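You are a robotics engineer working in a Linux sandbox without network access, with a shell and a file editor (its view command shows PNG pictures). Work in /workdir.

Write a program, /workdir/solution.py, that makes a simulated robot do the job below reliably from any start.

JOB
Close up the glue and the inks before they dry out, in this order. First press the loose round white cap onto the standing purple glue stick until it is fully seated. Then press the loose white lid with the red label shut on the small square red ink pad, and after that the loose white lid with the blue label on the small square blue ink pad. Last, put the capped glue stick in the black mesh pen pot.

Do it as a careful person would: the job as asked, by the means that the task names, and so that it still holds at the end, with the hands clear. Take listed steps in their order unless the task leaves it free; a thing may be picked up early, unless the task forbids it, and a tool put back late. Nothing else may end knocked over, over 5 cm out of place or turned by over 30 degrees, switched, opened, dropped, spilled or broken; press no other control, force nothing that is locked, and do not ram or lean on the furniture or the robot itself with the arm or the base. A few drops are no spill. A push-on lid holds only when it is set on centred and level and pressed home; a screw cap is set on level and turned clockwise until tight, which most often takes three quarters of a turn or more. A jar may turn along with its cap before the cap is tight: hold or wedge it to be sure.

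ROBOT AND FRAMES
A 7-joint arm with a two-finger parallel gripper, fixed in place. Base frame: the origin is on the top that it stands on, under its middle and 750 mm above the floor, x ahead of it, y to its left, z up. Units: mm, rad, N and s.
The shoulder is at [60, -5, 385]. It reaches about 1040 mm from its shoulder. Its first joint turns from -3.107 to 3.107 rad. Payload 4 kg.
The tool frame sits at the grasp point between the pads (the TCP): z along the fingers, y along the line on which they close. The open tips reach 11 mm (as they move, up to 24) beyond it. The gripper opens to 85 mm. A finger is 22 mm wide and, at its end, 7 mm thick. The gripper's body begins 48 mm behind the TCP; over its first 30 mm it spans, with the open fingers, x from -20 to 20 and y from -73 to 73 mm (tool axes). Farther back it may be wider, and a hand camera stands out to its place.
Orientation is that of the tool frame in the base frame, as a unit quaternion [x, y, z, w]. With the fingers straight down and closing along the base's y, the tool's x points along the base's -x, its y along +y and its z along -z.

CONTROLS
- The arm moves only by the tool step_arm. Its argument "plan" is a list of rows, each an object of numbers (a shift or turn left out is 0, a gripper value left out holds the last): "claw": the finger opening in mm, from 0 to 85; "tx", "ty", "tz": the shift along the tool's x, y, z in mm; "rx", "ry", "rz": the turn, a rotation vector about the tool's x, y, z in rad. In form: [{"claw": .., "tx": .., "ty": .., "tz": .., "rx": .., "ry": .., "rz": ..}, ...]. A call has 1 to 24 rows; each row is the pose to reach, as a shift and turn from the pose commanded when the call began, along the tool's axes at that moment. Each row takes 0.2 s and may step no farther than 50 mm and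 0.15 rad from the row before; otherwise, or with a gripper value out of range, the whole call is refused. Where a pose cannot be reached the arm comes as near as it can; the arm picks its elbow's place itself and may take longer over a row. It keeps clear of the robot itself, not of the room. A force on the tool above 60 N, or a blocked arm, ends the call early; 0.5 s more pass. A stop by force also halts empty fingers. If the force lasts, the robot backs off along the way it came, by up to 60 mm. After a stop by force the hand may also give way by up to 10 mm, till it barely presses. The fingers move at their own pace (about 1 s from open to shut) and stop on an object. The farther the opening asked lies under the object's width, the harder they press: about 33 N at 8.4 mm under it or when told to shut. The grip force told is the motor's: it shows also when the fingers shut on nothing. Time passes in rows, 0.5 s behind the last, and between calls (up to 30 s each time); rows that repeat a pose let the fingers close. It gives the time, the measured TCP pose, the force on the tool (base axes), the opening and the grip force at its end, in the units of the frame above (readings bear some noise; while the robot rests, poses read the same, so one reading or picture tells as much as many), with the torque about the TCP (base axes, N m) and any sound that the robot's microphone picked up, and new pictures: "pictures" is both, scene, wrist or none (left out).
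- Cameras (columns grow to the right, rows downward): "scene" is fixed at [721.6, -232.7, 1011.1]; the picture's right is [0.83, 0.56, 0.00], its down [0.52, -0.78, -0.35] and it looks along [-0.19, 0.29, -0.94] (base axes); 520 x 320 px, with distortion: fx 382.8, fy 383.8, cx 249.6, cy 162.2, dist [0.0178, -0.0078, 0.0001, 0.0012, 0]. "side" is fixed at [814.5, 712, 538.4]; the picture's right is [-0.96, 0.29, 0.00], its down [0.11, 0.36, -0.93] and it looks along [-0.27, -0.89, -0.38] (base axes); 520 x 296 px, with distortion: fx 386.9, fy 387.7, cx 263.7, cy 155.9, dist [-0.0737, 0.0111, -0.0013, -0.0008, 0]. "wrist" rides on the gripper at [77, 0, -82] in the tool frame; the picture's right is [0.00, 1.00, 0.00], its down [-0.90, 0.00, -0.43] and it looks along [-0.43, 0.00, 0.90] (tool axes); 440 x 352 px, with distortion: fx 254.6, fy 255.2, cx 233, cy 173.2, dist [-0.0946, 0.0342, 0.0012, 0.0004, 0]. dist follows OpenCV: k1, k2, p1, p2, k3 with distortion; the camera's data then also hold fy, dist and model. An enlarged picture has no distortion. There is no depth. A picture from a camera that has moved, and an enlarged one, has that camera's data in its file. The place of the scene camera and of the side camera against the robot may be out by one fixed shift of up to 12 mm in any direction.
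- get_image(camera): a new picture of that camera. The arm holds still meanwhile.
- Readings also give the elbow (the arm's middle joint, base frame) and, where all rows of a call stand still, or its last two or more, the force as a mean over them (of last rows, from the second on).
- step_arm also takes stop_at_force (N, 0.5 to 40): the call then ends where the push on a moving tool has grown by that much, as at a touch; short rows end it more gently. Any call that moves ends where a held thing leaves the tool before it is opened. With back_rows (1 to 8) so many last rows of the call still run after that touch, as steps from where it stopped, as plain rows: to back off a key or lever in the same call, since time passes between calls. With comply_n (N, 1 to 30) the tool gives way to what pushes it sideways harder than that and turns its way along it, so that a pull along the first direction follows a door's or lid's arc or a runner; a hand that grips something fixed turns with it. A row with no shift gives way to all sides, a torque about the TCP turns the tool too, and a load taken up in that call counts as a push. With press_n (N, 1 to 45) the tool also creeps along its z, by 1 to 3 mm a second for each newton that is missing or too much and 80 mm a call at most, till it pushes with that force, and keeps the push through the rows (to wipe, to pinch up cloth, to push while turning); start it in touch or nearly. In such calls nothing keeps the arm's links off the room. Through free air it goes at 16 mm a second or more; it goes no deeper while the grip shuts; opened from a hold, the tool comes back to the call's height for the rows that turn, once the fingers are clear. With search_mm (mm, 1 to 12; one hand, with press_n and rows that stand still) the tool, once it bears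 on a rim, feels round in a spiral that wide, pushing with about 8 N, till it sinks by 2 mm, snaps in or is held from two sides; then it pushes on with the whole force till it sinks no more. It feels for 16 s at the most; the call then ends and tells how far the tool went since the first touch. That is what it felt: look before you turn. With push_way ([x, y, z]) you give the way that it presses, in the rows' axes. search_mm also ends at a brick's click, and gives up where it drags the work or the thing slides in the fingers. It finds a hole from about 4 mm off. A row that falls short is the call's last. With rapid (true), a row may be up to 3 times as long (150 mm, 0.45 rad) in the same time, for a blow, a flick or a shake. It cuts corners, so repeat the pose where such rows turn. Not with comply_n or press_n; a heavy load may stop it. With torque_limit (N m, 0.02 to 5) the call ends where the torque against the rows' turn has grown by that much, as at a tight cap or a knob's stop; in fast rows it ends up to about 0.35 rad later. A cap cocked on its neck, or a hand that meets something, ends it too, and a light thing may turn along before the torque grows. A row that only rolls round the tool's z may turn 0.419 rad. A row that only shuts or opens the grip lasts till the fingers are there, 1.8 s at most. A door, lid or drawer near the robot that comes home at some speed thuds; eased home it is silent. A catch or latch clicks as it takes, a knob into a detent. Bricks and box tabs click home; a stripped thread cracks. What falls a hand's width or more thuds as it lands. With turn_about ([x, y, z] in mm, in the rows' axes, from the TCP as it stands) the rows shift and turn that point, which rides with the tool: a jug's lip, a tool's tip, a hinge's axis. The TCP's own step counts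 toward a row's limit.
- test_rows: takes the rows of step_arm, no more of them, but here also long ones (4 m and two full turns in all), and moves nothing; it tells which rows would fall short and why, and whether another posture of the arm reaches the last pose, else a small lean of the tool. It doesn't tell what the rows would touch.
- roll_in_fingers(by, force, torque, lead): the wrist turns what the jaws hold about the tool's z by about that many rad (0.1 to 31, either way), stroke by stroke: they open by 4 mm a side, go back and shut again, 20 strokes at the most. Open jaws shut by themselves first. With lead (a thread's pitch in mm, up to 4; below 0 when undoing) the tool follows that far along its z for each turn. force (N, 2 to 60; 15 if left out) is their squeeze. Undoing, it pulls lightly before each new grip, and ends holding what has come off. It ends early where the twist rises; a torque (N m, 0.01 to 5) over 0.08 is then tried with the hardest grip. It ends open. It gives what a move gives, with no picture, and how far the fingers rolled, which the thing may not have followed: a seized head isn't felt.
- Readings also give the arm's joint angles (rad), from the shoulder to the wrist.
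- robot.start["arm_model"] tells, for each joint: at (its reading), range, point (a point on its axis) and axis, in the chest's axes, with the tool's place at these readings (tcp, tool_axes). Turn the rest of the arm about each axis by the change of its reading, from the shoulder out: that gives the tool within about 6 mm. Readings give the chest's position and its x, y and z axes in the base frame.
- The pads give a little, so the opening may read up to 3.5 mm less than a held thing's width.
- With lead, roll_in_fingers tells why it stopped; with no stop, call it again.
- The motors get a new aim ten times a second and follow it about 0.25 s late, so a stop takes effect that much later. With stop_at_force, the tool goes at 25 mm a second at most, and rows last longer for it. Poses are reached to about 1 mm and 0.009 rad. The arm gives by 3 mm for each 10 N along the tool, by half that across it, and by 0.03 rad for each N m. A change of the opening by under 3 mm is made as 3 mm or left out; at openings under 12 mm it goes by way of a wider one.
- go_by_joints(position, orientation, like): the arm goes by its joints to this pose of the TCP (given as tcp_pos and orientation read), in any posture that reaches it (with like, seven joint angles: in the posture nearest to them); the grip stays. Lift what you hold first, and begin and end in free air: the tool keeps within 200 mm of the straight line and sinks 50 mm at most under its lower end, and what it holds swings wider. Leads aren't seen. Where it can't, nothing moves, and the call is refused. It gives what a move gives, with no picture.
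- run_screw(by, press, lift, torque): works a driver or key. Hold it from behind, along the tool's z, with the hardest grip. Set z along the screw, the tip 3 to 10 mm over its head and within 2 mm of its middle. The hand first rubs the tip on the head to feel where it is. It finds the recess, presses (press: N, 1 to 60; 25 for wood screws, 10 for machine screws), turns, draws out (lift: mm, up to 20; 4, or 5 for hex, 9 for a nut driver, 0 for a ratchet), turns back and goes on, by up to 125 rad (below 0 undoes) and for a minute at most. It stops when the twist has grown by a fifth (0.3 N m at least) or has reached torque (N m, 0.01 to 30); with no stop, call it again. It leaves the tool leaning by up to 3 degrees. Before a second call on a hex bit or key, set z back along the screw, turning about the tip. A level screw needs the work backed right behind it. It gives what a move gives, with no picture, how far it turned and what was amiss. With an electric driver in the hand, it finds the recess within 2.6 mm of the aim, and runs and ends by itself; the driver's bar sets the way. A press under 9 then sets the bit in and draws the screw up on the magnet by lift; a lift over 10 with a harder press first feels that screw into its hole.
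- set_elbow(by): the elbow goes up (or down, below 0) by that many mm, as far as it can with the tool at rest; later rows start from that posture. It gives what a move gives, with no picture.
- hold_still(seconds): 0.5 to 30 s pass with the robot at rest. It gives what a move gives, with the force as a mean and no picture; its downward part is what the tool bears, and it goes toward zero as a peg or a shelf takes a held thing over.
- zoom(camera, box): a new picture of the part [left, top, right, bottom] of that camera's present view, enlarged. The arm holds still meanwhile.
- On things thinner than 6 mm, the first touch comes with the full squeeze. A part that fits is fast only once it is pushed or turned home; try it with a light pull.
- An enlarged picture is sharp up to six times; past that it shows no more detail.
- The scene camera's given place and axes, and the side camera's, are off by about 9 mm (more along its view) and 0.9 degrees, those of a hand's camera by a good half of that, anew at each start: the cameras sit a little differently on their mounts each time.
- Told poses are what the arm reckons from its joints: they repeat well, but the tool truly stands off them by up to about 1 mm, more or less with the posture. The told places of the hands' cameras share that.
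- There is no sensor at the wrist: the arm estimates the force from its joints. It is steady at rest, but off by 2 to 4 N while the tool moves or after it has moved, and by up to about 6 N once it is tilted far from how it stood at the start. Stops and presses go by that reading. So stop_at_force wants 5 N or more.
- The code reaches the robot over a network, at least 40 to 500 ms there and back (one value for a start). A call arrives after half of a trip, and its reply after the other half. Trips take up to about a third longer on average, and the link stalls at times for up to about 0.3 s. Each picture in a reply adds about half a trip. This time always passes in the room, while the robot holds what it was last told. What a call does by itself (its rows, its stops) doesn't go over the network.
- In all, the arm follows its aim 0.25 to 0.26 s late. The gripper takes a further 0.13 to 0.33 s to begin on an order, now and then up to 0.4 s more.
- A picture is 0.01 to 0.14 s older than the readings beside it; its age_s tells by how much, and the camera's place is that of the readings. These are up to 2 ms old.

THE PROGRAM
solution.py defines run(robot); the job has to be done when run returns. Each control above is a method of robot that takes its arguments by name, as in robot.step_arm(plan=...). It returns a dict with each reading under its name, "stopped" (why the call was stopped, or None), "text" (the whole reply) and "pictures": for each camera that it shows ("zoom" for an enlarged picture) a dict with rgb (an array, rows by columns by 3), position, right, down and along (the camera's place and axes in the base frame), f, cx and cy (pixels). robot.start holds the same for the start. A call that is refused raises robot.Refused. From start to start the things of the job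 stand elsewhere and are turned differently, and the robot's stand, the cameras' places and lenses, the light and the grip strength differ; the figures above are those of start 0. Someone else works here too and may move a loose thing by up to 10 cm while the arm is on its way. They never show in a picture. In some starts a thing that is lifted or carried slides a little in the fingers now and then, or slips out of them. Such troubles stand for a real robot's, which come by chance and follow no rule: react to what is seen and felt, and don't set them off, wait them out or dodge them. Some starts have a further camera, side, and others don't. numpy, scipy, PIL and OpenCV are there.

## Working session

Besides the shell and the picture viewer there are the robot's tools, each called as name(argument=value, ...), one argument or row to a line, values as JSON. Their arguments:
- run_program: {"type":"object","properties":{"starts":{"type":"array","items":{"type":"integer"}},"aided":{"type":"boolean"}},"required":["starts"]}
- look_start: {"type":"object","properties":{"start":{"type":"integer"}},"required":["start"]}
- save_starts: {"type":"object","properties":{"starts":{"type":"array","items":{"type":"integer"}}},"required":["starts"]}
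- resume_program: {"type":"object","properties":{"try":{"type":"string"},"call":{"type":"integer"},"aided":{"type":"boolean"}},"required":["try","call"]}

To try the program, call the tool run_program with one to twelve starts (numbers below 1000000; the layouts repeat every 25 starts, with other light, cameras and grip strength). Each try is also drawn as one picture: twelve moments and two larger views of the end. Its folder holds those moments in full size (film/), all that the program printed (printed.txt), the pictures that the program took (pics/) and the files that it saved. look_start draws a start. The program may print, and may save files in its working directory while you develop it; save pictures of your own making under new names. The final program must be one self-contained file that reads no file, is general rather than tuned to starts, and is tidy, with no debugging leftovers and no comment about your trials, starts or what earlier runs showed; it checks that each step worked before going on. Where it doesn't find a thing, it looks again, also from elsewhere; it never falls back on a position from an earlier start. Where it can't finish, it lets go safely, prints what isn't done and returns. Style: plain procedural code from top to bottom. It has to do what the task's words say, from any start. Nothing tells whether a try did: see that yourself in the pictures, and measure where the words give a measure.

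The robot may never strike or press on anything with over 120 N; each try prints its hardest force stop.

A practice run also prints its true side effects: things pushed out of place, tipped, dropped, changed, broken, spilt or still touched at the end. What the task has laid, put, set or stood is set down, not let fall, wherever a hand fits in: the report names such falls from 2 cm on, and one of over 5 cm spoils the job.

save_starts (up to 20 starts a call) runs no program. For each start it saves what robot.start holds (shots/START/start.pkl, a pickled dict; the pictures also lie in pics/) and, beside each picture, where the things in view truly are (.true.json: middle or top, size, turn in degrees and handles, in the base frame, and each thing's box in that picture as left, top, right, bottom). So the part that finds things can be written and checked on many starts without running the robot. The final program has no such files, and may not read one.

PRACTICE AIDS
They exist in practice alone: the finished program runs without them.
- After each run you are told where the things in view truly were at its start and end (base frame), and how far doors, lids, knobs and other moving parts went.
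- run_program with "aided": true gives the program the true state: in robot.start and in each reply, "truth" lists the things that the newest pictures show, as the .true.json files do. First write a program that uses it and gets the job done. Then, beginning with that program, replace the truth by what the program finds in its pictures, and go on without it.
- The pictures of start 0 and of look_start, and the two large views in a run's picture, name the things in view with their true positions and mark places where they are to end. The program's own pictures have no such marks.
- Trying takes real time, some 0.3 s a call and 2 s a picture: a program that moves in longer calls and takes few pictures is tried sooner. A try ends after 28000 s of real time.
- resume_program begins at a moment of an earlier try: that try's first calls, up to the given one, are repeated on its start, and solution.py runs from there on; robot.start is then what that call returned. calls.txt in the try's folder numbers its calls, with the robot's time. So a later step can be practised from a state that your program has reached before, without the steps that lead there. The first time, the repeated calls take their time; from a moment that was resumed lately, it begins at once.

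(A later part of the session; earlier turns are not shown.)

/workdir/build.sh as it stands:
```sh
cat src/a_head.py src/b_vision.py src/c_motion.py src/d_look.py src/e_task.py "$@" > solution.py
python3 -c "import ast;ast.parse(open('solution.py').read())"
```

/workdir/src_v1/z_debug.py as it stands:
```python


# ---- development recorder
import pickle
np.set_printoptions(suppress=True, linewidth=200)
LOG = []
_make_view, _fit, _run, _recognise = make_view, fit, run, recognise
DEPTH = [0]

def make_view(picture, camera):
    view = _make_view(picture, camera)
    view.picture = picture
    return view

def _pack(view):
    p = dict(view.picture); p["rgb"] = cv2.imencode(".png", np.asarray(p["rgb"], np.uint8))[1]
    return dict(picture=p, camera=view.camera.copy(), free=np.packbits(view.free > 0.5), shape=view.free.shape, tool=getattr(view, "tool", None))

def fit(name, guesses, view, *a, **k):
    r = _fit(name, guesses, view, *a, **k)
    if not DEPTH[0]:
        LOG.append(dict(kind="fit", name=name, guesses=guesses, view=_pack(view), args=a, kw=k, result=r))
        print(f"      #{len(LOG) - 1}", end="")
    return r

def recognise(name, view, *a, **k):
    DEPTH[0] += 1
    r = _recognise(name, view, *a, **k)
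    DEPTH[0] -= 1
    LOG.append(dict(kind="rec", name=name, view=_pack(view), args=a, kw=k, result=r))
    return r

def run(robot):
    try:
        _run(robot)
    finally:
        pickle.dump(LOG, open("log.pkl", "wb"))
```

```bash
cd /workdir && cat src/c_motion.py src/d_look.py
```

```text
# ---------------------------------------------------------------- the arm and the room

SHOULDER = np.array([60.0, 0.0, 385.0])
UPPER_ARM, FOREARM, WRIST_TO_TCP = 420.8, 314.3, 309.5
BASE_PLATE = np.array([[-125.0, -160.0, 0.0], [135.0, 215.0, 105.0]])
COLUMNS = [(60, 0, 70), (-60, 160, 45)]
FINGERS_DOWN = turn(x=np.pi)
TRAVEL_HEIGHT, CARRY_HEIGHT = 122, 30


def bearing(point):
    return np.arctan2(point[1] - SHOULDER[1], point[0] - SHOULDER[0])


def hand_axes(heading, lean):
    """Fingers down with the camera toward the heading, then the fingers swung that way by the lean."""
    return turn(z=heading) @ FINGERS_DOWN @ turn(y=lean)


def fingertip(width):
    """How far the tips reach beyond the TCP at this opening."""
    return np.sqrt(57.15 ** 2 - (width / 2 - 5.6) ** 2) - 32.85


def hand_balls(width):
    """Balls (x, y, z, radius) that cover the hand in the tool frame; the first twelve are the fingers."""
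    y, tip = width / 2, fingertip(width)
    finger = [(x, y + out, tip - back, radius) for x in (-5.5, 5.5)
              for out, back, radius in ((4, 5.5, 5.5), (7, 14, 6.5), (7, 27, 7))]
    links = [(0, y + 12, tip - 48, 18), (0, y + 25, tip - 48, 13), (0, y / 2 + 38, -55, 16), (0, 56, -80, 17),
             (0, 15, -66, 21), (62, 25, -178, 30), (84, 30, -96, 26)]
    body = [(0, 0, -110, 42), (0, 0, -150, 43), (0, 0, -195, 47), (0, 0, -250, 50), (0, 0, -310, 58), (84, 0, -96, 30)]
    mirror = [1, -1, 1, 1]
    return np.vstack([finger, np.multiply(finger, mirror), links, np.multiply(links, mirror), body])


def skin(name):
    """Points all over the sides and the top of a thing."""
    shape, top = THINGS[name].shape, THINGS[name].height
    points = [ring(*max(shape)[:2], z)[0][::1 if shape is POT else 3] for z in np.linspace(0, top, int(top / 12) + 2)]
    return np.vstack(points + ([] if shape is POT else [[top * UP]]))


def obstacles(job, *ignored):
    far_away = np.full((1, 3), 1e4)
    return np.vstack([far_away] + [carry_points(frame, skin(name))
                                   for name, frame in job.places.items() if name not in ignored])


def clearance(tool, width, points):
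    """The least gap between the hand and the points, the robot's base and the table, which only the fingers may skim."""
    balls = hand_balls(width)
    centres, radii = carry_points(tool, balls[:, :3]), balls[:, 3]
    gaps = [cdist(centres, points).min(1), np.linalg.norm(centres - np.clip(centres, *BASE_PLATE), axis=1)]
    gaps += [np.linalg.norm(centres[:, :2] - (x, y), axis=1) - radius for x, y, radius in COLUMNS]
    heights = centres[:, 2] - radii
    return min((np.min(gaps, axis=0) - radii).min(), heights[12:].min() - 8) if heights.min() > -0.5 else 0


def rise_needed(job, tool, floor, points):
    """How far the hand and its load must rise to be above the floor height and above all that is near."""
    balls = hand_balls(min(job.width, 85))
    if job.held:
        balls = np.vstack([balls, np.pad(carry_points(job.grip, skin(job.held)), ((0, 0), (0, 1)))])
    centres, radii = carry_points(tool, balls[:, :3]), balls[:, 3]
    near = cdist(centres[:, :2], points[:, :2]) < radii[:, None] + 25
    near_plate = np.linalg.norm((centres - np.clip(centres, *BASE_PLATE))[:, :2], axis=1) < radii + 20
    tops = np.maximum((near * points[:, 2]).max(1), near_plate * BASE_PLATE[1, 2])
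    return (np.maximum(tops + 11, floor) - centres[:, 2] + radii).max()


def raised(job, tool):
    """The pose lifted until the hand and its load pass over everything on the table."""
    return shift(z=max(0.0, rise_needed(job, tool, TRAVEL_HEIGHT, obstacles(job)))) @ tool


def swing_and_twist(tool):
    """The hand's lean and its roll, counted from fingers down with the camera away from the robot."""
    relative = inverse(hand_axes(bearing(tool[:3, 3]), 0)) @ tool
    lean = np.arccos(np.clip(relative[2, 2], -1, 1))
    swing = unit(np.cross(UP, relative[:3, 2])) * lean
    rest = inverse(turn(*swing)) @ relative
    return swing, np.arctan2(rest[1, 0], rest[0, 0])


def posture(tool):
    """Joint angles for a tool pose, with the elbow up."""
    wrist = tool[:3, 3] - WRIST_TO_TCP * tool[:3, 2] - SHOULDER
    elbow = np.arccos(np.clip((wrist @ wrist - UPPER_ARM ** 2 - FOREARM ** 2) / (2 * UPPER_ARM * FOREARM), -1, 1))
    swing = np.arctan2(wrist[1], wrist[0])
    shoulder = (np.arctan2(np.hypot(*wrist[:2]), wrist[2])
                - np.arctan2(FOREARM * np.sin(elbow), UPPER_ARM + FOREARM * np.cos(elbow)))
    hand = inverse(turn(z=swing) @ turn(y=shoulder + elbow)) @ tool @ turn(z=np.pi)
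    side = 1 if hand[0, 2] > 0 else -1
    return np.array([swing, shoulder, 0.0, elbow, -np.arctan2(side * hand[1, 2], side * hand[0, 2]),
                     side * np.arccos(np.clip(hand[2, 2], -1, 1)), -np.arctan2(side * hand[2, 1], -side * hand[2, 0])])


def strain(tool, width, points):
    """How awkward a tool pose is; infinite where it is out of reach or would collide."""
    stretch = np.linalg.norm(tool[:3, 3] - WRIST_TO_TCP * tool[:3, 2] - SHOULDER)
    if not 252 < stretch < 730:
        return np.inf
    swing, twist = swing_and_twist(tool)
    joints = posture(tool)
    if abs(twist) > 2.9 or abs(joints[5]) > 1.95 or abs(joints[6]) > 2.95:
        return np.inf
    gap = clearance(tool, width, points)
    if gap < 2:
        return np.inf
    return (3 * np.linalg.norm(swing) + 0.4 * twist ** 2 + 4 * ramp(stretch, 700, 730) ** 2
            + 2 * ramp(stretch, 290, 252) + 8 * ramp(gap, 24, 2) ** 2)


def cheapest_first(options):
    return sorted((option for option in options if option[0] < np.inf), key=lambda option: option[0])


# ---------------------------------------------------------------- moving

def note(job, reply):
    """Keep the readings of a reply, and notice when the load has left the fingers."""
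    job.tool = pose(reply["tcp_pos"], Rotation.from_quat(reply["orientation"]).as_matrix())
    job.width = reply["grip_width"]
    job.force = np.array(reply["contact_force"], float)
    job.joints = reply["joint angles"]
    job.stopped = reply["stopped"]
    job.sounds += " ".join(row for row in reply["text"].splitlines() if row.startswith("heard"))
    if job.held and job.width < job.held_width - 5:
        print(f"The {job.held} has slipped out of the fingers.")
        frame = job.tool @ job.grip
        job.places[job.held] = shift(*middle(job.held, frame)[:2]) @ turn(z=yaw_of(frame))
        job.tumbled.add(job.held)
        job.held = None


def step(job, poses, claw=None, **options):
    """One call of rows through these poses, taken as steps from where the tool is."""
    plan = []
    for tool in poses:
        relative = inverse(job.tool) @ tool
        row = dict(zip(("tx", "ty", "tz", "rx", "ry", "rz"), np.r_[relative[:3, 3], rotation_vector(relative)].tolist()))
        plan.append(row if claw is None else {**row, "claw": float(claw)})
    note(job, job.robot.step_arm(plan=plan, **options))


def set_fingers(job, width):
    note(job, job.robot.step_arm(plan=[{"claw": float(width)}]))


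def route(start, goal, pace):
    """Poses in a line from start to goal, bent round the robot's column, with the wrist clear of its stops."""
    ends = [np.hstack([tool[:3, 3], *swing_and_twist(tool)]) for tool in (start, goal)]
    way = np.linspace(*ends, 60)
    reach = np.linalg.norm(way[:, :2] - SHOULDER[:2], axis=1, keepdims=True)
    way[:, :2] = SHOULDER[:2] + (way[:, :2] - SHOULDER[:2]) * np.maximum(1, min(320, *reach[[0, -1], 0]) / reach)
    change = np.diff(way, axis=0)
    turning = np.linalg.norm(change[:, 3:6], axis=1) + np.abs(change[:, 6]) + np.abs(np.diff(bearing(way.T)))
    rows = np.r_[0, np.cumsum(np.maximum(np.linalg.norm(change[:, :3], axis=1) / pace, turning / 0.135) + 1e-6)]
    marks = np.linspace(0, rows[-1], int(np.ceil(rows[-1])) + 1)[1:]
    return [shift(*at[:3]) @ hand_axes(bearing(at), 0) @ turn(*at[3:6]) @ turn(z=at[6])
            for at in np.column_stack([np.interp(marks, rows, column) for column in way.T])]


def alike(a, b, slack=4):
    miss = inverse(a) @ b
    return np.linalg.norm(miss[:3, 3]) < slack and np.linalg.norm(rotation_vector(miss)) < 0.04


def move(job, goals, claw=None):
    """Through free air by way of the goals. Tells whether the last one was reached."""
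    pace = 33 if job.held else 45
    for _ in range(8):
        poses, start, done = [], job.tool, 0
        for goal in goals:
            poses, start = poses + route(start, goal, pace), goal
            done += len(poses) <= 24
        step(job, poses[:24], claw)
        if job.stopped or len(poses) <= 24:
            break
        goals = goals[done:]
    return not job.stopped and alike(job.tool, goals[-1])


def feel_way(job, offset, pace=4):
    """Slowly in a straight line, stopping at a touch. Tells whether the end was reached untouched."""
    goal = shift(*offset) @ job.tool
    count = int(np.clip(np.linalg.norm(offset) / pace, 2, 24))
    step(job, [shift(*t * offset) @ job.tool for t in np.linspace(0, 1, count + 1)[1:]], stop_at_force=7)
    return not job.stopped and alike(job.tool, goal)


def low_route(job, goal):
    """Poses that carry the load just above the table, round tall things or else over them."""
    points, direct = obstacles(job), route(job.tool, goal, 20)
    halfway = direct[len(direct) // 2]
    on_table = np.array(job.spots + [frame[:2, 3] for frame in job.places.values()]) - halfway[:2, 3]
    options = []
    for detour in [(0, 0)] + [110 * unit(way) for way in on_table if np.linalg.norm(way) > 110]:
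        via = shift(*detour) @ halfway
        poses = [job.tool] + route(job.tool, via, 20) + route(via, goal, 20)
        needed = np.array([tool[2, 3] + rise_needed(job, tool, CARRY_HEIGHT, points) for tool in poses])
        needed[[0, -1]] = np.maximum(needed[[0, -1]], [job.tool[2, 3], goal[2, 3]])
        steps = np.abs(np.subtract.outer(*[np.arange(len(poses))] * 2))
        heights = (needed - 25 * np.maximum(steps - 1, 0)).max(1)
        options.append((heights.sum(), [shift(z=z - tool[2, 3]) @ tool for z, tool in zip(heights, poses)]))
    return cheapest_first(options)[0][1]


def travel(job, goal, claw=None):
    """Up, across and down to a pose. Tells whether it was reached."""
    if job.held and (move(job, low_route(job, goal) + [goal]) or job.stopped):
        return not job.stopped
    start, above = raised(job, job.tool), raised(job, goal)
    if not alike(job.tool, start) and not move(job, [start]) and job.stopped:
        return False
    arrived = move(job, [above], claw)
    if job.stopped:
        return False
    if abs(job.joints[2]) > 0.4:
        note(job, job.robot.set_elbow(by=200))
    if (not arrived or np.abs(job.joints - posture(above)).max() > 1.9) and not go_by_joints(job, above):
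        return False
    return alike(job.tool, goal) or move(job, [goal], claw)


def go_by_joints(job, goal):
    """To a high pose in the arm's plain posture. Tells whether it was reached."""
    move(job, [shift(z=50) @ raised(job, job.tool)])
    high = shift(z=50) @ goal
    try:
        note(job, job.robot.go_by_joints(position=high[:3, 3].tolist(), like=posture(high).tolist(),
                                         orientation=Rotation.from_matrix(high[:3, :3]).as_quat().tolist()))
    except job.robot.Refused:
        pass
    return move(job, [goal])


# ---------------------------------------------------------------- looking

LOOKOUTS = [shift(*SHOULDER[:2]) @ turn(z=way) @ shift(460, 0, 320) @ hand_axes(0, 0.6) for way in (-0.8, 0.8, 0, -1.5, 1.4)]
MOUNT_LEEWAY = np.diag(np.array([2, 2, 2, 0.008, 0.008, 0.008]) ** 2)


def snap(job, camera, box=None):
    """A new view from a camera, enlarged if a box is given, without what the hand hides."""
    if box is None:
        picture = job.robot.get_image(camera=camera)["pictures"][camera]
    else:
        picture = job.robot.zoom(camera=camera, box=[int(value) for value in box])["pictures"]["zoom"]
    if camera != "wrist":
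        return make_view(picture, camera_pose(picture))
    tool = camera_pose(picture) @ inverse(job.told_mount)
    view = make_view(picture, tool @ job.mount)
    view.tool = tool
    y, tip = job.width / 2, fingertip(job.width)
    for side in (-1, 1):
        for x, ys, zs in ((11.3, (y - 0.4, y + 7), (tip + 0.3, tip - 38)), (8, (y, y + 15), (tip - 5, tip - 38)),
                          (19, (y + 2, y + 36), (tip - 33, tip - 62))):
            hide(view, carry_points(tool, [(a, side * b, c) for a in (-x, x) for b in ys for c in zs]))
    hide(view, carry_points(tool, [(a, b, c) for a in (-21, 21) for b in (-45, 45) for c in (-47, -62)]))
    return view


def hide_load(job, view):
    if job.held and hasattr(view, "tool"):
        hide(view, carry_points(view.tool @ job.grip, 1.06 * rings(THINGS[job.held].shape) - 0.5 * UP))
    return view


def hide_others(job, view, name):
    """Leave out of a hand camera's view the things whose places are known, but for one."""
    view = SimpleNamespace(**{**vars(view), "free": view.free.copy()})
    for other, frame in job.places.items():
        if hasattr(view, "tool") and other != name and other not in job.tumbled:
            hide(view, bulk(other, frame))
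    return view


def zoom_on(job, camera, points, margin):
    """An enlarged view that holds the points with a margin in mm round them."""
    whole = job.lenses[camera]
    if camera == "wrist":
        whole.camera = job.tool @ job.mount
    size = np.array(whole.free.shape[::-1])
    pixels = project(whole, points)
    low, high = np.clip(pixels.min(0), 0, size), np.clip(pixels.max(0), 0, size)
    share = (high - low + 2 * margin * pixels_per_mm(whole, np.mean(points, axis=0))) / size
    half = size * np.clip(share.max(), 1 / 6, 0.98) / 2
    centre = np.clip((low + high) / 2, half, size - half)
    return snap(job, camera, np.r_[centre - half, centre + half])


def finger_edges(width):
    y, tip = width / 2 - 0.07, fingertip(width)
    root = tip - 37.35
    edges = []
    for s in (-1, 1):
        edges += [line((10.95, s * (y + 1.57), root + 2), (10.95, s * (y + 1.57), tip - 7), 14),
                  line((10.95, s * (y + 6.58), root + 2), (10.95, s * (y + 6.58), tip - 7), 14),
                  line((10.95, s * (y + 2.3), root), (10.95, s * (y + 5.9), root), 8),
                  line((9.7, s * (y + 0.8), tip - 1.57), (9.7, s * (y + 5.8), tip - 1.57), 8),
                  line((-10.97, s * y, root + 2), (-10.97, s * y, tip - 8), 14),
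                  line((-5, s * y, tip), (5, s * y, tip), 8)]
    return [np.vstack(parts) for parts in zip(*edges)]


def finger_view(job, sides, margin):
    """An enlarged view of one finger or both, in the tool frame."""
    edges = finger_edges(job.width)
    view = zoom_on(job, "wrist", carry_points(job.tool, edges[0][np.isin(np.sign(edges[0][:, 1]), sides)]), margin)
    view.camera, view.edges = job.mount, edges
    view.free[:] = 1
    return view


def shifted_fingers(error, view):
    return carry_points(error, view.edges[0]), view.edges[1] @ error[:3, :3].T


def calibrate(job):
    """Find how the hand camera really sits, from the edges of the fingers. Tells whether they fit."""
    job.mount, tcp = job.told_mount, np.zeros(3)
    set_fingers(job, 30)
    note(job, job.robot.hold_still(seconds=0.5))
    both = finger_view(job, (-1, 1), 10)
    fits = []
    for depth in range(-21, 22, 3):
        error = shift(*depth * job.mount[:3, 2])
        error = shift(*best_shift(both, shifted_fingers(error, both), tcp, job.mount[:3, :2].T, 12)[0]) @ error
        fits.append(refine([both], shifted_fingers, error, tcp, MOUNT_LEEWAY))
    job.mount = both.camera = inverse(best_first(fits)[0][0]) @ job.mount
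    set_fingers(job, 85)
    note(job, job.robot.hold_still(seconds=0.5))
    views = [both, finger_view(job, (-1,), 4), finger_view(job, (1,), 4)]
    error = np.eye(4)
    for _ in range(3):
        error, support = refine(views, shifted_fingers, error, tcp, MOUNT_LEEWAY)
    job.mount = inverse(error) @ job.mount
    return support


def over_base(job, name, frame, distance):
    return name in HOME and HOME[name].base in job.places and apart(frame, job.places[HOME[name].base]) < distance


def perches(job, name, guess):
    """Level poses in which a thing that got loose near the guess would be on top of one of its neighbours."""
    if name not in job.tumbled or name not in job.places or apart(guess, job.places[name]) > 30:
        return []
    frame = job.places[name]
    return [shift(*frame[:2, 3], bulk(other, place)[:, 2].max() - 8) @ turn(z=yaw_of(frame))
            for other, place in job.places.items()
            if other != name and apart(frame, place) < (THINGS[name].width + THINGS[other].width) / 2 + 10]


def inspect(job, name, guess, camera):
    """Fit a thing that rests near the guess in an enlarged picture. Gives its pose and score."""
    tumbled, centre, perched = name in job.tumbled, middle(name, guess), perches(job, name, guess)
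    points = np.vstack([bulk(name, frame) for frame in [guess] + perched])
    view = hide_load(job, zoom_on(job, camera, points, 20 if tumbled else 12))
    yaws = (0,) if THINGS[name].round and is_upright(guess) else (0, -0.14, 0.14)
    fits = [fit(name, [nudged(guess, np.r_[0, 0, 0, 0, 0, yaw], centre) for yaw in yaws], view, 8)]
    if name in job.places:
        fits.append(fit(name, [job.places[name]], view, 8, by_colour=0.3))
    if tumbled or best_first(fits)[0][1] < 1.2 * THINGS[name].good:
        fits += recognise(name, hide_others(job, view, name), centre, 40, tumbled)
    if best_first(fits)[0][1] < 1.35 * THINGS[name].good:
        fits += [fit_askew(name, frame, view) for frame in perched]
    return best_first(fits)[0]


def same_pose(name, a, b):
    """Whether the outlines of a thing in two poses lie within a few mm of each other."""
    return cdist(bulk(name, a), bulk(name, b)).min(1).max() < 6


def measure(job, name, *guesses):
    """The exact pose of a thing that is at one of the guesses, or None if it is at none."""
    frame, score = best_first(inspect(job, name, guess, "wrist") for guess in guesses)[0]
    if score > 0.4 * THINGS[name].good and not any(same_pose(name, frame, guess) for guess in guesses):
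        frame, score = inspect(job, name, frame, "wrist")
    return frame if score > THINGS[name].good else None


def measure_grip(job):
    """Find how the load sits in the fingers. Tells whether it is seen there."""
    view = zoom_on(job, "wrist", bulk(job.held, job.tool @ job.grip), 8)
    axes = view.tool[:3, :3]
    pinch = carry_points(view.tool, [0, 0, fingertip(job.width) - 8])
    spread = np.kron(np.eye(2), axes) @ np.diag([2, 0.3, 2, 0.004, 0.02, 0.008])
    for pitches in ([0, -4, 4, -9, 9, -15, 15], [-21, 21, -28, 28, -36, 36, -45, 45]):
        guesses = [nudged(view.tool @ job.grip, np.r_[0, 0, 0, axes[:, 1] * pitch], pinch) for pitch in np.radians(pitches)]
        frame, support = fit(job.held, guesses, view, 10, spread @ spread.T, axes.T[::2], by_colour=0)
        if support > 0.5:
            job.grip = inverse(view.tool) @ frame
            return True
    return False


def viewpoint(job, point):
    """A high tool pose from which the hand camera sees the point at a slant, or None."""
    sight, points = job.mount @ turn(x=0.3 if job.held else 0.15), obstacles(job)
    options = []
    for heading in bearing(point) + np.radians([0, -40, 40, -80, 80]):
        for lean in np.radians(np.arange(-30, 70, 5)):
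            axes = hand_axes(heading, lean)
            camera = axes @ sight
            tool = raised(job, shift(*(point - 290 * camera[:3, 2] - camera[:3, 3])) @ axes)
            options.append((strain(tool, 85, points) + 4 * ramp(np.hypot(*camera[:2, 2]), 0.33, 0.1), tool))
    options = cheapest_first(options)
    return options[0][1] if options else None


def look_at(job, point):
    tool = viewpoint(job, point)
    return tool is not None and travel(job, tool, None if job.held else 85)


def visit(job, name, guess):
    """Look for a thing round the guess with the hand camera, and note where the tall things near it are."""
    if not look_at(job, middle(name, guess)):
        return False
    view = hide_load(job, snap(job, "wrist"))
    for other in ("stick", "capped stick", "pot"):
        if other in job.places and other != name:
            for frame, score in recognise(other, view, job.places[other][:2, 3], 120)[:1]:
                if score > 1.1 * THINGS[other].good and apart(frame, job.places[other]) > 8:
                    job.places[other] = frame
    tumbled = name in job.tumbled
    found = recognise(name, hide_others(job, view, name), guess[:2, 3], 260 if tumbled else 160, tumbled)
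    likely = [frame for frame, score in found[:5] if score > max(0.6 * THINGS[name].good, found[0][1] - 0.2)]
    frame = measure(job, name, *distinct(likely + [guess]))
    if frame is not None:
        job.places[name] = frame
    return frame is not None


def distinct(frames):
    return [frame for k, frame in enumerate(frames) if all(apart(frame, other) > 20 for other in frames[:k])]


def sightings(job, names, camera):
    """For each name, the poses at which a camera's enlarged pictures show the thing, best first."""
    size = np.tile(job.lenses[camera].free.shape[::-1], 2)
    views = [hide_load(job, snap(job, camera, size * [x, y, x + 0.56, y + 0.56])) for x in (0, 0.44) for y in (0, 0.44)]
    seen = {}
    for name in names:
        found = best_first(entry for view in views for entry in recognise(name, view, SHOULDER, 1080, name in job.tumbled))
        least = 0.75 * THINGS[name].good
        guesses = distinct([frame for frame, score in found if score > least])[:4]
        seen[name] = [frame for frame, score in best_first(inspect(job, name, guess, camera) for guess in guesses) if score > least]
    return seen


def search(job, names):
    """Look for things with every camera and with the arm in several places. Tells whether all were found."""
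    missing = list(names)
    for lookout in [None] + LOOKOUTS:
        for camera in job.lenses:
            if lookout is not None:
                travel(job, lookout, None if job.held else 85)
            for name, frames in sightings(job, missing, camera).items():
                if any(visit(job, name, frame) for frame in frames):
                    missing.remove(name)
            if not missing:
                return True
    return False


def locate(job, name):
    """Find a thing's exact pose: where it was last seen, then anywhere, then also fallen over."""
    if name in job.places and visit(job, name, job.places[name]):
        return True
    if name not in job.tumbled and len(THINGS[name].looks) > 1:
        job.tumbled.add(name)
        return locate(job, name)
    return search(job, [name])
```

```bash
cd /workdir && cat src/e_task.py
```

```text
# ---------------------------------------------------------------- planning grasps

LEANS = np.radians(np.arange(-25, 66, 5))
# The hand's lean as it takes a fallen thing, and by how much that changes before it sets it down.
QUARTER_TURNS = np.radians([(-25, 90), (-35, 90), (-45, 90), (45, -90), (55, -90), (65, -90)])
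PLAIN_LIFTS = np.radians([(0, 0), (20, 0), (40, 0)])
# Where the leaning hand does not fit into a far pot, it lets go this much nearer and higher.
POT_RELEASES = [(0, 0), (0, 8), (0, 16), (14, 28)]


def pad_points(width):
    """Points over a finger's pad, in the tool frame and midway between the fingers."""
    x, z = np.meshgrid(np.linspace(-11, 11, 23), np.linspace(0, 37, 38))
    on_pad = np.hypot(np.maximum(np.abs(x) - 7.5, 0), np.maximum(3.5 - z, 0)) <= 3.5
    return np.column_stack([x[on_pad], 0 * x[on_pad], fingertip(width) - z[on_pad]])


def grasp_pose(place, heading, lean, width, foot, top):
    """The tool pose whose pads reach down to the foot height and are centred on a place below the top."""
    axes = hand_axes(heading, lean)
    points = carry_points(axes, pad_points(width))
    height = foot - points[:, 2].min()
    centre = points[points[:, 2] + height < top].mean(0)
    return shift(place[0] - centre[0], place[1] - centre[1], height) @ axes


def grasp_cost(job, tool, width, points):
    cost = strain(tool, width + 14, points)
    if cost < np.inf:
        back = tool @ shift(z=-45)
        cost += 0.3 * strain(back, width + 14, points) + 0.1 * strain(shift(z=max(0, 150 - back[2, 3])) @ back, width, points)
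    return cost + 4 * sum(alike(tool, failed, 8) for failed in job.failed)


def upright_grasps(job, name):
    """Ways to hold an upright thing above its foot, as (cost, tool pose, opening), best first."""
    frame, kind = job.places[name], THINGS[name]
    points = obstacles(job, name, HOME[name].base if over_base(job, name, frame, 15) and frame[2, 3] > 8 else None)
    foot, top = kind.hold - 7.5, kind.height - 1
    headings = bearing(frame[:3, 3]) - yaw_of(frame) + np.arange(-9, 10) * np.pi / 12
    if kind.shape is LID:
        foot, top = 2, 10.5
        ways = [(k * np.pi / 2, (along, 0), 50, abs(along) / 4) for k in range(4) for along in (0, -10, 10)]
        ways += [((k + 0.5) * np.pi / 2, (0, 0), 64, 5) for k in range(4)]
    elif kind.shape is POT:
        ways = [(heading, (0, wall), 5, 0) for heading in headings for wall in (-39, 39)]
    else:
        ways = [(heading, (0, 0), 25, 0) for heading in headings]
    options = []
    for heading, place, width, extra in ways:
        for lean in LEANS[LEANS < 0.7] if kind.shape is POT else LEANS:
            tool = frame @ turn(z=heading) @ grasp_pose(place, 0, lean, width, foot, top)
            options.append((extra + grasp_cost(job, tool, width, points), tool, width))
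    return cheapest_first(options)


def seats(job, name):
    """The poses in which a thing may be let go on its base, as (cost, pose)."""
    base = job.places[HOME[name].base]
    yaws = np.arange(24) * np.pi / 12 if THINGS[name].round else yaw_of(base) + np.arange(4) * np.pi / 2
    inward = -turn(z=bearing(base[:3, 3]))[:3, 0]
    return [(high / 2, shift(*base[:3, 3] + near * inward + (HOME[name].seat + high) * UP) @ turn(z=yaw))
            for near, high in (POT_RELEASES if HOME[name].base == "pot" else [(0, 0)]) for yaw in yaws]


def seat_options(job, name, grip, width):
    """The seats that can be reached with this grip, as (cost, seat), best first."""
    base = HOME[name].base
    points = obstacles(job, name, None if base == "pot" else base)
    rise = THINGS[base].height - HOME[name].seat + 15
    options = []
    for cost, seat in seats(job, name):
        tool = seat @ inverse(grip)
        cost += strain(tool, width + 10, points)
        options.append((cost + 0.3 * strain(shift(z=rise) @ tool, width, points) if cost < np.inf else cost, seat))
    return cheapest_first(options)


def plan_grasp(job, name):
    """The grasp that suits both the place of a thing and its base, as (tool pose, opening), or None."""
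    best, plan = np.inf, None
    for cost, tool, width in upright_grasps(job, name):
        if cost < best:
            for seat_cost, _ in seat_options(job, name, inverse(tool) @ job.places[name], width)[:1]:
                if cost + seat_cost < best:
                    best, plan = cost + seat_cost, (tool, width)
    return plan


def fallen_grasps(job, name, frame, ways):
    """Ways to hold a fallen thing and lift it or turn it toward upright, as (cost, tool pose, new attitude)."""
    kind, points = THINGS[name], obstacles(job, name)
    if abs(frame[2, 2]) < 0.7:
        headings = np.arctan2(frame[1, 2], frame[0, 2]) + np.radians([0, 180])
    else:
        headings = yaw_of(frame) + np.radians(np.arange(0, 360, 30 if kind.round else 90))
    options = []
    for heading in headings:
        for lean, swing in ways:
            axes = hand_axes(heading, lean)
            quarter = hand_axes(heading, lean + swing) @ inverse(axes)
            landed = resting(name, quarter @ frame)
            if swing and landed[2, 2] < frame[2, 2] + 0.5:
                continue
            tool = shift(*carry_points(frame, kind.hold * UP)) @ axes @ shift(z=8 - fingertip(kind.width))
            for rest, upward in ((frame, UP), (landed, quarter[2, :3])):
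                lowest = carry_points(rest @ inverse(frame) @ tool, pad_points(kind.width))[:, 2].min()
                tool = shift(*max(0, 2.5 - lowest) * upward) @ tool
            options.append((grasp_cost(job, tool, kind.width, points), tool, landed))
    return cheapest_first(options)


def free_spots(job, name):
    """Places on the table where things have stood, or between those, with room for this one."""
    points = obstacles(job, name)
    known = job.spots + [middle(other, frame)[:2] for other, frame in job.places.items() if other != "pot"]
    spots = [(a + b) / 2 for k, a in enumerate(known) for b in known[k:]]
    return [spot for spot in spots if cdist([spot], points[:, :2]).min() > THINGS[name].width / 2 + 25]


def landings(job, name, attitude, grip, near):
    """Poses in which to set a thing down in this attitude, as (cost, pose), best first."""
    points, rest = obstacles(job, name), resting(name, attitude)
    options = []
    for spot in free_spots(job, name):
        for yaw in np.radians(np.arange(0, 360, 30)):
            frame = shift(*spot) @ turn(z=yaw) @ rest
            if cdist(carry_points(frame, skin(name))[:, :2], points[:, :2]).min() > 15:
                cost = grasp_cost(job, frame @ inverse(grip), THINGS[name].width, points)
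                options.append((cost + np.linalg.norm(spot - near) / 200, frame))
    return cheapest_first(options)


# ---------------------------------------------------------------- taking and setting down

TRIES = 12


def back_off(job, distance=45, claw=None):
    move(job, [job.tool @ shift(z=-distance)], claw)


def take(job, name, tool, width):
    """Pick a thing up with this grasp. Tells whether it is in the hand."""
    planned = job.places[name]
    frame = measure(job, name, planned) if travel(job, tool @ shift(z=-45), width + 14) else None
    if frame is None or not same_pose(name, frame, planned):
        job.failed.append(tool)
        return False
    job.places[name], sideways = frame, (inverse(tool) @ planned)[1, 3]
    tool = shift(*middle(name, frame) - middle(name, planned)) @ tool
    reached = move(job, [tool @ shift(z=-36)]) and feel_way(job, tool[:3, 3] - job.tool[:3, 3])
    if reached:
        set_fingers(job, max(width - 9, 0))
    if not reached or abs(job.width - width) > 4:
        job.failed.append(tool)
        set_fingers(job, width + 14)
        back_off(job)
        return False
    if bulk(name, frame)[:, 2].min() < 5 and name != "pot":
        job.spots.append(middle(name, frame)[:2])
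    job.grip = inverse(job.tool) @ job.places.pop(name)
    job.grip[1, 3] = sideways
    job.held, job.held_width = name, job.width
    return True


def lower(job, distance, pace=4):
    """Down until the load bears on something, and take the push off it again."""
    aim = job.tool[2, 3] - distance
    feel_way(job, -distance * UP, pace)
    if not job.stopped and job.tool[2, 3] > aim + 2:
        step(job, [shift(z=job.tool[2, 3] - aim - 2) @ job.tool])


def let_go(job):
    if job.held:
        job.places[job.held] = job.tool @ job.grip
        job.held = None
        set_fingers(job, job.held_width + 10)
        back_off(job)


def put_down(job, frame):
    """Set the load on the table in this pose, or, failing that, straight down."""
    name = job.held
    if frame is not None and travel(job, shift(z=16) @ frame @ inverse(job.grip)) and job.held and measure_grip(job):
        move(job, [shift(z=8) @ frame @ inverse(job.grip)])
    if job.held:
        lower(job, bulk(name, job.tool @ job.grip)[:, 2].min() + 6)
        let_go(job)
    job.tumbled.add(name)


def set_aside(job):
    """Put the load down on a free part of the table, upright if the grip allows it."""
    if job.held:
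        frame = job.tool @ job.grip
        options = (landings(job, job.held, UPRIGHT, job.grip, job.spots[-1])
                   or landings(job, job.held, frame, job.grip, job.spots[-1]))
        put_down(job, options[0][1] if options else None)


def turn_over(job, name):
    """Give a fallen thing a quarter turn toward upright, or lay it where it can be turned. Tells whether there is a way."""
    frame = job.places[name]
    for ways in (QUARTER_TURNS, PLAIN_LIFTS):
        options = [(cost + landing_cost, tool, landing) for cost, tool, landed in fallen_grasps(job, name, frame, ways)[:6]
                   for landing_cost, landing in landings(job, name, landed, inverse(tool) @ frame, middle(name, frame)[:2])]
        options = [(cost + (0 if is_upright(landing) else next_cost), tool, landing)
                   for cost, tool, landing in cheapest_first(options)[:150]
                   for next_cost, *_ in fallen_grasps(job, name, landing, QUARTER_TURNS)[:1] or [(np.inf,)]]
        for _, tool, landing in cheapest_first(options)[:1]:
            if take(job, name, tool, THINGS[name].width):
                put_down(job, landing)
            return True
    return False


def relocate(job, name, spots):
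    """Carry an upright thing, without turning it, to the first of these spots in reach. Tells whether there is one."""
    frame, points, grasps = job.places[name], obstacles(job, name), upright_grasps(job, name)
    for spot in spots if grasps else []:
        landing = shift(*spot) @ turn(z=yaw_of(frame))
        options = [(cost + grasp_cost(job, landing @ inverse(frame) @ tool, width, points), tool, width)
                   for cost, tool, width in grasps]
        for _, tool, width in cheapest_first(options)[:1]:
            if take(job, name, tool, width):
                put_down(job, landing)
            return True
    return False


def make_room(job, name):
    """Move a thing to where one grasp serves to take it home, or else move a tall thing out of the way."""
    ends = np.array([job.places[name][:2, 3], job.places[HOME[name].base][:2, 3]])

    def serves(spot):
        places = {**job.places, name: shift(*spot) @ turn(z=yaw_of(job.places[name]))}
        return plan_grasp(SimpleNamespace(places=places, failed=[]), name) is not None

    spots = sorted(free_spots(job, name), key=lambda spot: np.linalg.norm(spot - ends.mean(0)))
    if relocate(job, name, filter(serves, spots[:6])):
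        return
    tall = [other for other in ("capped stick", "pot") if other in job.places and other not in (name, HOME[name].base)]
    for other in sorted(tall, key=lambda other: cdist([job.places[other][:2, 3]], ends).min()):
        if locate(job, other) and is_upright(job.places[other]):
            place = job.places[other]
            spots = sorted(free_spots(job, other),
                           key=lambda spot: np.linalg.norm(spot - place[:2, 3]) - 10 * min(cdist([spot], ends).min(), 220))
            if relocate(job, other, spots):
                job.borrowed.setdefault(other, place)
                return


def put_pot_back(job):
    """Return the pot to its place if it was moved out of the way. Tells whether it stands there."""
    for _ in range(TRIES):
        if "pot" not in job.borrowed:
            return True
        if not locate(job, "pot"):
            break
        if apart(job.places["pot"], job.borrowed["pot"]) < 15:
            del job.borrowed["pot"]
        elif not relocate(job, "pot", [job.borrowed["pot"][:2, 3]]):
            break
    return False


def line_up(job, goal, slack):
    """Bring the tool right onto the goal; the joints stick on small steps, so come down on it afresh."""
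    for attempt in range(7):
        miss = goal[:3, 3] - job.tool[:3, 3]
        if job.stopped or np.hypot(*miss[:2]) < slack * (1 + 0.1 * attempt):
            return
        aim = shift(*miss * (1 if attempt == 0 else 0.7)) @ job.tool
        above = shift(z=7) @ aim
        step(job, [shift(z=6) @ job.tool, shift(*2 * unit(np.r_[-miss[:2], 0])) @ above, above, shift(z=3.5) @ aim, aim, aim])


def aim_at_base(job):
    """Carry the load to just over its base and measure both. Gives the tool pose that seats it, or None."""
    name = job.held
    base, above = THINGS[HOME[name].base], THINGS[HOME[name].base].height - HOME[name].seat
    options = seat_options(job, name, job.grip, job.width)
    if not options:
        return None
    seat = options[0][1]
    tool = seat @ inverse(job.grip)
    backward = -unit(tool[:3, 0] * [1, 1, 0]) * (base.width * (0.6 + 0.65 * np.hypot(*tool[:2, 2])) + 8)
    if not (travel(job, shift(*backward + (above + 14) * UP) @ tool) and job.held):
        return None
    frame = measure(job, HOME[name].base, job.places[HOME[name].base])
    if frame is None or not is_upright(frame):
        return None
    job.places[HOME[name].base] = frame
    seat = min((other for _, other in seats(job, name)), key=lambda other: np.linalg.norm((other - seat) * [99, 99, 99, 1]))
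    for _ in range(3):
        tool = seat @ inverse(job.grip)
        move(job, [shift(z=above + 14) @ tool, shift(z=above + 7) @ tool])
        if not (job.held and measure_grip(job)):
            return None
        if alike(tool, seat @ inverse(job.grip)):
            return seat @ inverse(job.grip)
        if strain(seat @ inverse(job.grip), job.width, obstacles(job, HOME[name].base)) == np.inf:
            return None
    return None


def set_on_base(job):
    """Lower the load onto its base, centred and level, and let go. Tells whether it sits there."""
    name, home = job.held, HOME[job.held]
    above, entry = THINGS[home.base].height - home.seat, home.entry - home.seat
    lost = 0
    for attempt in range(10):
        goal = aim_at_base(job)
        if goal is None:
            lost += 1
            if lost < 3 and job.held and locate(job, home.base) and job.held and is_upright(job.places[home.base]):
                continue
            break
        if attempt > 2:
            goal = shift(*0.7 * turn(z=2.4 * attempt)[:3, 0]) @ goal
        job.sounds = ""
        move(job, [shift(z=above + 7) @ goal, shift(z=entry + 3.5) @ goal, shift(z=entry) @ goal])
        line_up(job, shift(z=entry) @ goal, home.slack)
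        if job.held:
            short = (goal @ job.grip)[2, 3] - job.places[home.base][2, 3] - home.seat
            lower(job, entry + max(5 - short, 0), 1.5)
        if not job.held:
            break
        if job.tool[2, 3] - goal[2, 3] < (4 if home.base == "pot" else 2.6):
            let_go(job)
            return True
        move(job, [shift(z=goal[2, 3] + above + 14 - job.tool[2, 3]) @ job.tool])
        if not job.held:
            break
    set_aside(job)
    return False


def carry_home(job, name):
    plan = plan_grasp(job, name)
    if plan is None:
        make_room(job, name)
    return plan is not None and take(job, name, *plan) and set_on_base(job)


# ---------------------------------------------------------------- the job

def snapped(job):
    return job.sounds.rfind("snap") > job.sounds.rfind("pop")


def push_down(job):
    """From just above a thing, press on it ever harder without dragging it, until it has snapped; then ease off."""
    rest = job.force[2]
    feel_way(job, -15 * UP)
    touch, depth, home = job.tool, np.zeros(3), False
    while not home and depth[2] > -24 and job.force[2] - rest < 45 and touch[2, 3] - job.tool[2, 3] < 6:
        home = snapped(job)
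        push = np.r_[0.8 * (touch[:2, 3] - job.tool[:2, 3]), -3]
        step(job, [shift(*push) @ job.tool])
        depth += push
        if job.stopped:
            depth[:], home = 0, True
    # Far out the arm is soft and counts as blocked if it leans in longer, so more force comes in short strokes.
    for force in (36, 50):
        if not home and not snapped(job) and 15 < job.force[2] - rest < force - 5:
            extra = depth * (force / (job.force[2] - rest) - 1)
            step(job, [shift(*extra * t) @ job.tool for t in (0.5, 1, 1, 0.5, 0)])
            if job.stopped:
                depth[:], home = 0, True
    step(job, [shift(*-depth * t) @ job.tool for t in (0.25, 0.5, 0.75, 1)] + [shift(*z * UP - depth) @ job.tool for z in (4, 8, 16)])


def press_home(job, name):
    """Press on the middle of a cap or lid with the shut fingers. Tells whether it snapped home."""
    frame = measure(job, name, job.places[name])
    if frame is None or not over_base(job, name, frame, 6):
        return False
    job.places[name] = frame
    top = carry_points(frame, THINGS[name].height * UP)
    points = obstacles(job, name, HOME[name].base)
    tools = [grasp_pose(top, bearing(top) + heading, lean, 0, top[2], top[2] + 0.6)
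             for heading in np.radians(np.arange(-90, 91, 15)) for lean in LEANS]
    options = cheapest_first((strain(tool, 0, points) + 0.3 * strain(shift(z=30) @ tool, 0, points), tool) for tool in tools)
    if not options or not travel(job, shift(z=10) @ options[0][1], 0):
        return False
    line_up(job, shift(z=10) @ options[0][1], 1.0)
    push_down(job)
    back_off(job, 45, 60)
    frame = measure(job, name, frame)
    if frame is None or not over_base(job, name, frame, 12):
        return False
    job.places[name] = frame
    return snapped(job)


def stand_up(job, name):
    """Find a thing, and stand it up if it has fallen over. Tells whether it stands."""
    for _ in range(TRIES):
        if not locate(job, name):
            return False
        if is_upright(job.places[name]):
            return True
        if not turn_over(job, name):
            return False
    return False


def close(job, name):
    """Set a cap or lid on its base and press it home. Tells whether it holds."""
    home, pressed = HOME[name], False
    job.sounds = ""
    for _ in range(TRIES):
        covered = name in job.tumbled and over_base(job, name, job.places[name], 35)
        if not ((covered or stand_up(job, home.base)) and stand_up(job, name)):
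            return False
        frame = job.places[name]
        in_place = over_base(job, name, frame, 3) and abs(frame[2, 3] - home.seat) < 4 and frame[2, 2] > 0.995
        pressed = (in_place and not pressed) or carry_home(job, name)
        if pressed:
            if press_home(job, name):
                return True
            job.tumbled.add(name)
    return False


def stick_in_pot(job):
    """Look whether the stick's purple hides part of the pot's floor."""
    pot = job.places["pot"]
    if not look_at(job, middle("pot", pot)):
        return False
    view = zoom_on(job, "wrist", bulk("pot", pot), 5)
    floor = rings(round_levels(*[(radius, 4.3) for radius in range(4, 38, 4)]))
    floor = floor[unhidden("pot", floor, carry_points(inverse(pot), view.camera[:3, 3]))]
    return len(floor) > 0 and sample(view.colours["purple"], project(view, carry_points(pot, floor))).mean() > 0.04


def stow_stick(job):
    """Stand the capped stick in the pot. Tells whether it is there."""
    for _ in range(TRIES):
        if not (locate(job, "pot") and stand_up(job, "capped stick")):
            return False
        carry_home(job, "capped stick")
        if stick_in_pot(job):
            return True
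    return False


def get_ready(job):
    """Turn the camera outward, calibrate it, and find where the things are."""
    step(job, [job.tool @ turn(z=job.joints[6] * t) for t in np.linspace(0, 1, 11)[1:]])
    mounts = [(None, calibrate(job), job.mount)]
    for lookout in LOOKOUTS[:3]:
        if mounts[-1][1] < 0.88 and travel(job, lookout):
            mounts.append((None, calibrate(job), job.mount))
    job.mount = best_first(mounts)[0][2]
    search(job, ["pot", "stick", "blue pad", "blue lid", "red pad", "red lid", "cap"])


def do_job(job, to_do):
    """Work through the steps in their order, and strike each one off when it has worked."""
    get_ready(job)
    for name in ("cap", "red lid", "blue lid"):
        shut = close(job, name)
        if not put_pot_back(job):
            print("The pot is not back in its place.")
        if not shut:
            return
        to_do.pop(0)
        if name == "cap":
            job.places["capped stick"] = shift(*job.places.pop("cap")[:2, 3])
            del job.places["stick"]
    if stow_stick(job):
        to_do.pop(0)


def run(robot):
    pictures = robot.start["pictures"]
    job = SimpleNamespace(robot=robot, places={}, spots=[], borrowed={}, failed=[], tumbled=set(), held=None, sounds="")
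    note(job, robot.start)
    job.lenses = {camera: make_view(pictures[camera], camera_pose(pictures[camera]))
                  for camera in ("scene", "side", "wrist") if camera in pictures}
    job.mount = job.told_mount = inverse(job.tool) @ camera_pose(pictures["wrist"])
    to_do = ["cap the glue stick", "shut the red ink pad", "shut the blue ink pad", "put the glue stick in the pot"]
    try:
        do_job(job, to_do)
    except robot.Refused as refusal:
        print(f"The robot refused a call: {refusal}")
    set_aside(job)
    move(job, [raised(job, job.tool)])
    print("Not done: " + "; ".join(to_do) + "." if to_do else "The job is done.")
```

```bash
cd /workdir && cat src/z_debug.py summ.py tr.sh; ls runs | tail -20
```

```text
# ---- development recorder
import pickle, time as _time
np.set_printoptions(suppress=True, linewidth=200, precision=2)
LOG, OUT, DEPTH, LEVEL, JOINTS = [], [], [0], [0], []
def say(*a): OUT.append("  " * LEVEL[0] + " ".join(str(x) for x in a))
def fr(f): return "None" if f is None else f"{f[:3, 3].round(1)} up{f[2, 2]:.2f} yaw{np.degrees(yaw_of(f)):.0f}"
def lean_of(t):
    s, w = swing_and_twist(t); return f"swing{np.degrees(s[:2]).round()} twist{np.degrees(w):.0f}"
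_make_view, _fit, _run, _recognise, _step, _note = make_view, fit, run, recognise, step, note

def make_view(picture, camera):
    view = _make_view(picture, camera)
    view.picture = picture
    return view

def _pack(view):
    if not hasattr(view, "packed") or view.packed_free is not view.free:
        view.packed_free = view.free
        p = dict(view.picture); p["rgb"] = cv2.imencode(".png", np.asarray(p["rgb"], np.uint8))[1]
        view.packed = dict(picture=p, camera=view.camera.copy(), free=np.packbits(view.free > 0.5), shape=view.free.shape, tool=getattr(view, "tool", None))
    return view.packed

def fit(name, guesses, view, *a, **k):
    r = _fit(name, guesses, view, *a, **k)
    if not DEPTH[0]:
        LOG.append(dict(kind="fit", name=name, guesses=guesses, view=_pack(view), args=a, kw=k, result=r))
        say(f"#{len(LOG) - 1} fit {name} {'W' if hasattr(view, 'tool') else 'F'} {r[1]:.2f} c{colour_match(name, r[0], view):.2f} {fr(r[0])}")
    return r

def recognise(name, view, *a, **k):
    DEPTH[0] += 1
    r = _recognise(name, view, *a, **k)
    DEPTH[0] -= 1
    LOG.append(dict(kind="rec", name=name, view=_pack(view), args=a, kw=k, result=r))
    if a[1] < 1000 and a[1] != 120: say(f"#{len(LOG) - 1} rec {name}", *[f"| {s:.2f} {fr(f)}" for f, s in r[:2]])
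    return r

def step(job, poses, claw=None, **options):
    _step(job, poses, claw, **options)
    JOINTS.append(f"{len(OUT)} {job.tool[:3, 3]} {lean_of(job.tool)} {np.array(job.joints)} | {posture(job.tool)} {job.held or ''}")
    if options or job.stopped or job.force[2] > 8:
        say("step", {k: v for k, v in options.items() if k != "push_way"}, job.tool[:3, 3], "F", job.force, job.sounds, (job.stopped or "")[:100])

def _wrap(fname, before=None, after=None):
    f = globals()[fname]
    def g(job, *a, **k):
        say(fname, before(job, *a) if before else " ".join(x for x in a if isinstance(x, str)))
        LEVEL[0] += 1
        try: r = f(job, *a, **k)
        finally: LEVEL[0] -= 1
        if after: say(" ->", fname, after(job, r, *a))
        return r
    globals()[fname] = g

for _n in ("visit", "search", "stick_in_pot", "close", "stow_stick", "press_home", "turn_over", "set_on_base"):
    _wrap(_n, after=lambda job, r, *a: r)
_wrap("set_aside"); _wrap("let_go"); _wrap("go_by_joints", lambda job, g: f"{job.joints} {fr(job.tool)} {fr(g)}", lambda job, r, *a: r)
_wrap("calibrate", after=lambda job, r: f"{r:.2f} {job.mount[:3, 3]}")
_wrap("take", lambda job, n, t, w: f"{n} {fr(t)} {lean_of(t)} w{w}", lambda job, r, *a: f"{r} {job.width}")
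_wrap("put_down", lambda job, f: fr(f) + (" " + lean_of(f @ inverse(job.grip)) if f is not None else ""))
_wrap("line_up", lambda job, g, s: (job.tool[:3, 3] - g[:3, 3]), lambda job, r, g, s: job.tool[:3, 3] - g[:3, 3])
_wrap("aim_at_base", after=lambda job, r: fr(r) + (" " + lean_of(r) if r is not None else ""))
_mg = measure_grip
def measure_grip(job):
    g = job.grip; r = _mg(job); c = job.grip @ inverse(g)
    say("grip", r, job.grip[:3, 3] - g[:3, 3], np.degrees(rotation_vector(c)).round(1), job.width)
    return r

def run(robot):
    gbj = robot.go_by_joints
    def spy(**k):
        try: return gbj(**k)
        except robot.Refused as e:
            say("REFUSED", e); raise
    robot.go_by_joints = spy
    try:
        _run(robot)
    finally:
        pickle.dump(LOG, open("log.pkl", "wb"))
        open("joints.txt", "w").write("\n".join(JOINTS) + "\n")
        open("out.txt", "w").write("\n".join(OUT) + "\n")
import re, glob, sys, collections
for f in sorted(glob.glob(f"runs/{sys.argv[1]}/out.txt")):
    t=open(f).read()
    parts=re.split(r"\n(?:close|stow_stick) ?", t)
    s=f[5:-8]+" cal "+",".join(re.findall(r"-> calibrate (\S+)",t))+f" | init visits {parts[0].count('-> visit')} F{parts[0].count('visit False')} gbj{parts[0].count('-> go_by')}"
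    for p in parts[1:]:
        F=[float(x.split()[2]) for x in re.findall(r"step \{\} \[.*?\] F \[(.*?)\]",p)]
        s+=f" | {p.splitlines()[0][:4] or 'pot'} aim{p.count('-> aim_at')} tk{p.count('-> take')} pr{p.count('-> press_home')} F{max(F,default=0):.0f}"
        for k,n in (("visit False","vF"),("take False","tF"),("grip False","gF"),("-> go_by","gbj"),("REFUSED","REF"),("-> search","srch"),("-> turn_over","turn"),("left the tool","slip"),("blocked","blk")):
            if p.count(k): s+=f" {n}{p.count(k)}"
    print(s)
    low=collections.defaultdict(list)
    for m in re.finditer(r"((?:\s*#\d+ (?:fit|rec) .*\n)+)\s*(-> visit True|step|-> aim_at_base \[|grip True|line_up)",t):
        best=collections.defaultdict(float)
        for n,sc in re.findall(r"fit (\D+) W (\S+)",m[1]): best[n]=max(best[n],float(sc))
        for n in best: low[n].append(best[n])
    print("    low:",{n:min(v) for n,v in low.items()})
# compact trace: sh tr.sh RUN FROMPATTERN
sed -n "/$2/,\$p" runs/$1/out.txt | grep -E "DROP|turn_over|take|put_down|grip|REFUSED|go_by|-> (visit False|search|set_on|press|close|stow|stick_in|aim_at_base None)|search|left the tool|blocked|limit" | cut -c1-140
021_start29
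021_start6
022_start29
022_start6
023_start30
023_start32
024_start30
024_start34
025_start35
025_start37
026_start25
026_start26
026_start31
026_start33
026_start36
026_start38
027_start38
027_start51
028_start50
028_start54
```

```bash
cd /workdir && sh build.sh src/z_debug.py && wc -l solution.py
```

```text
1536 solution.py
```

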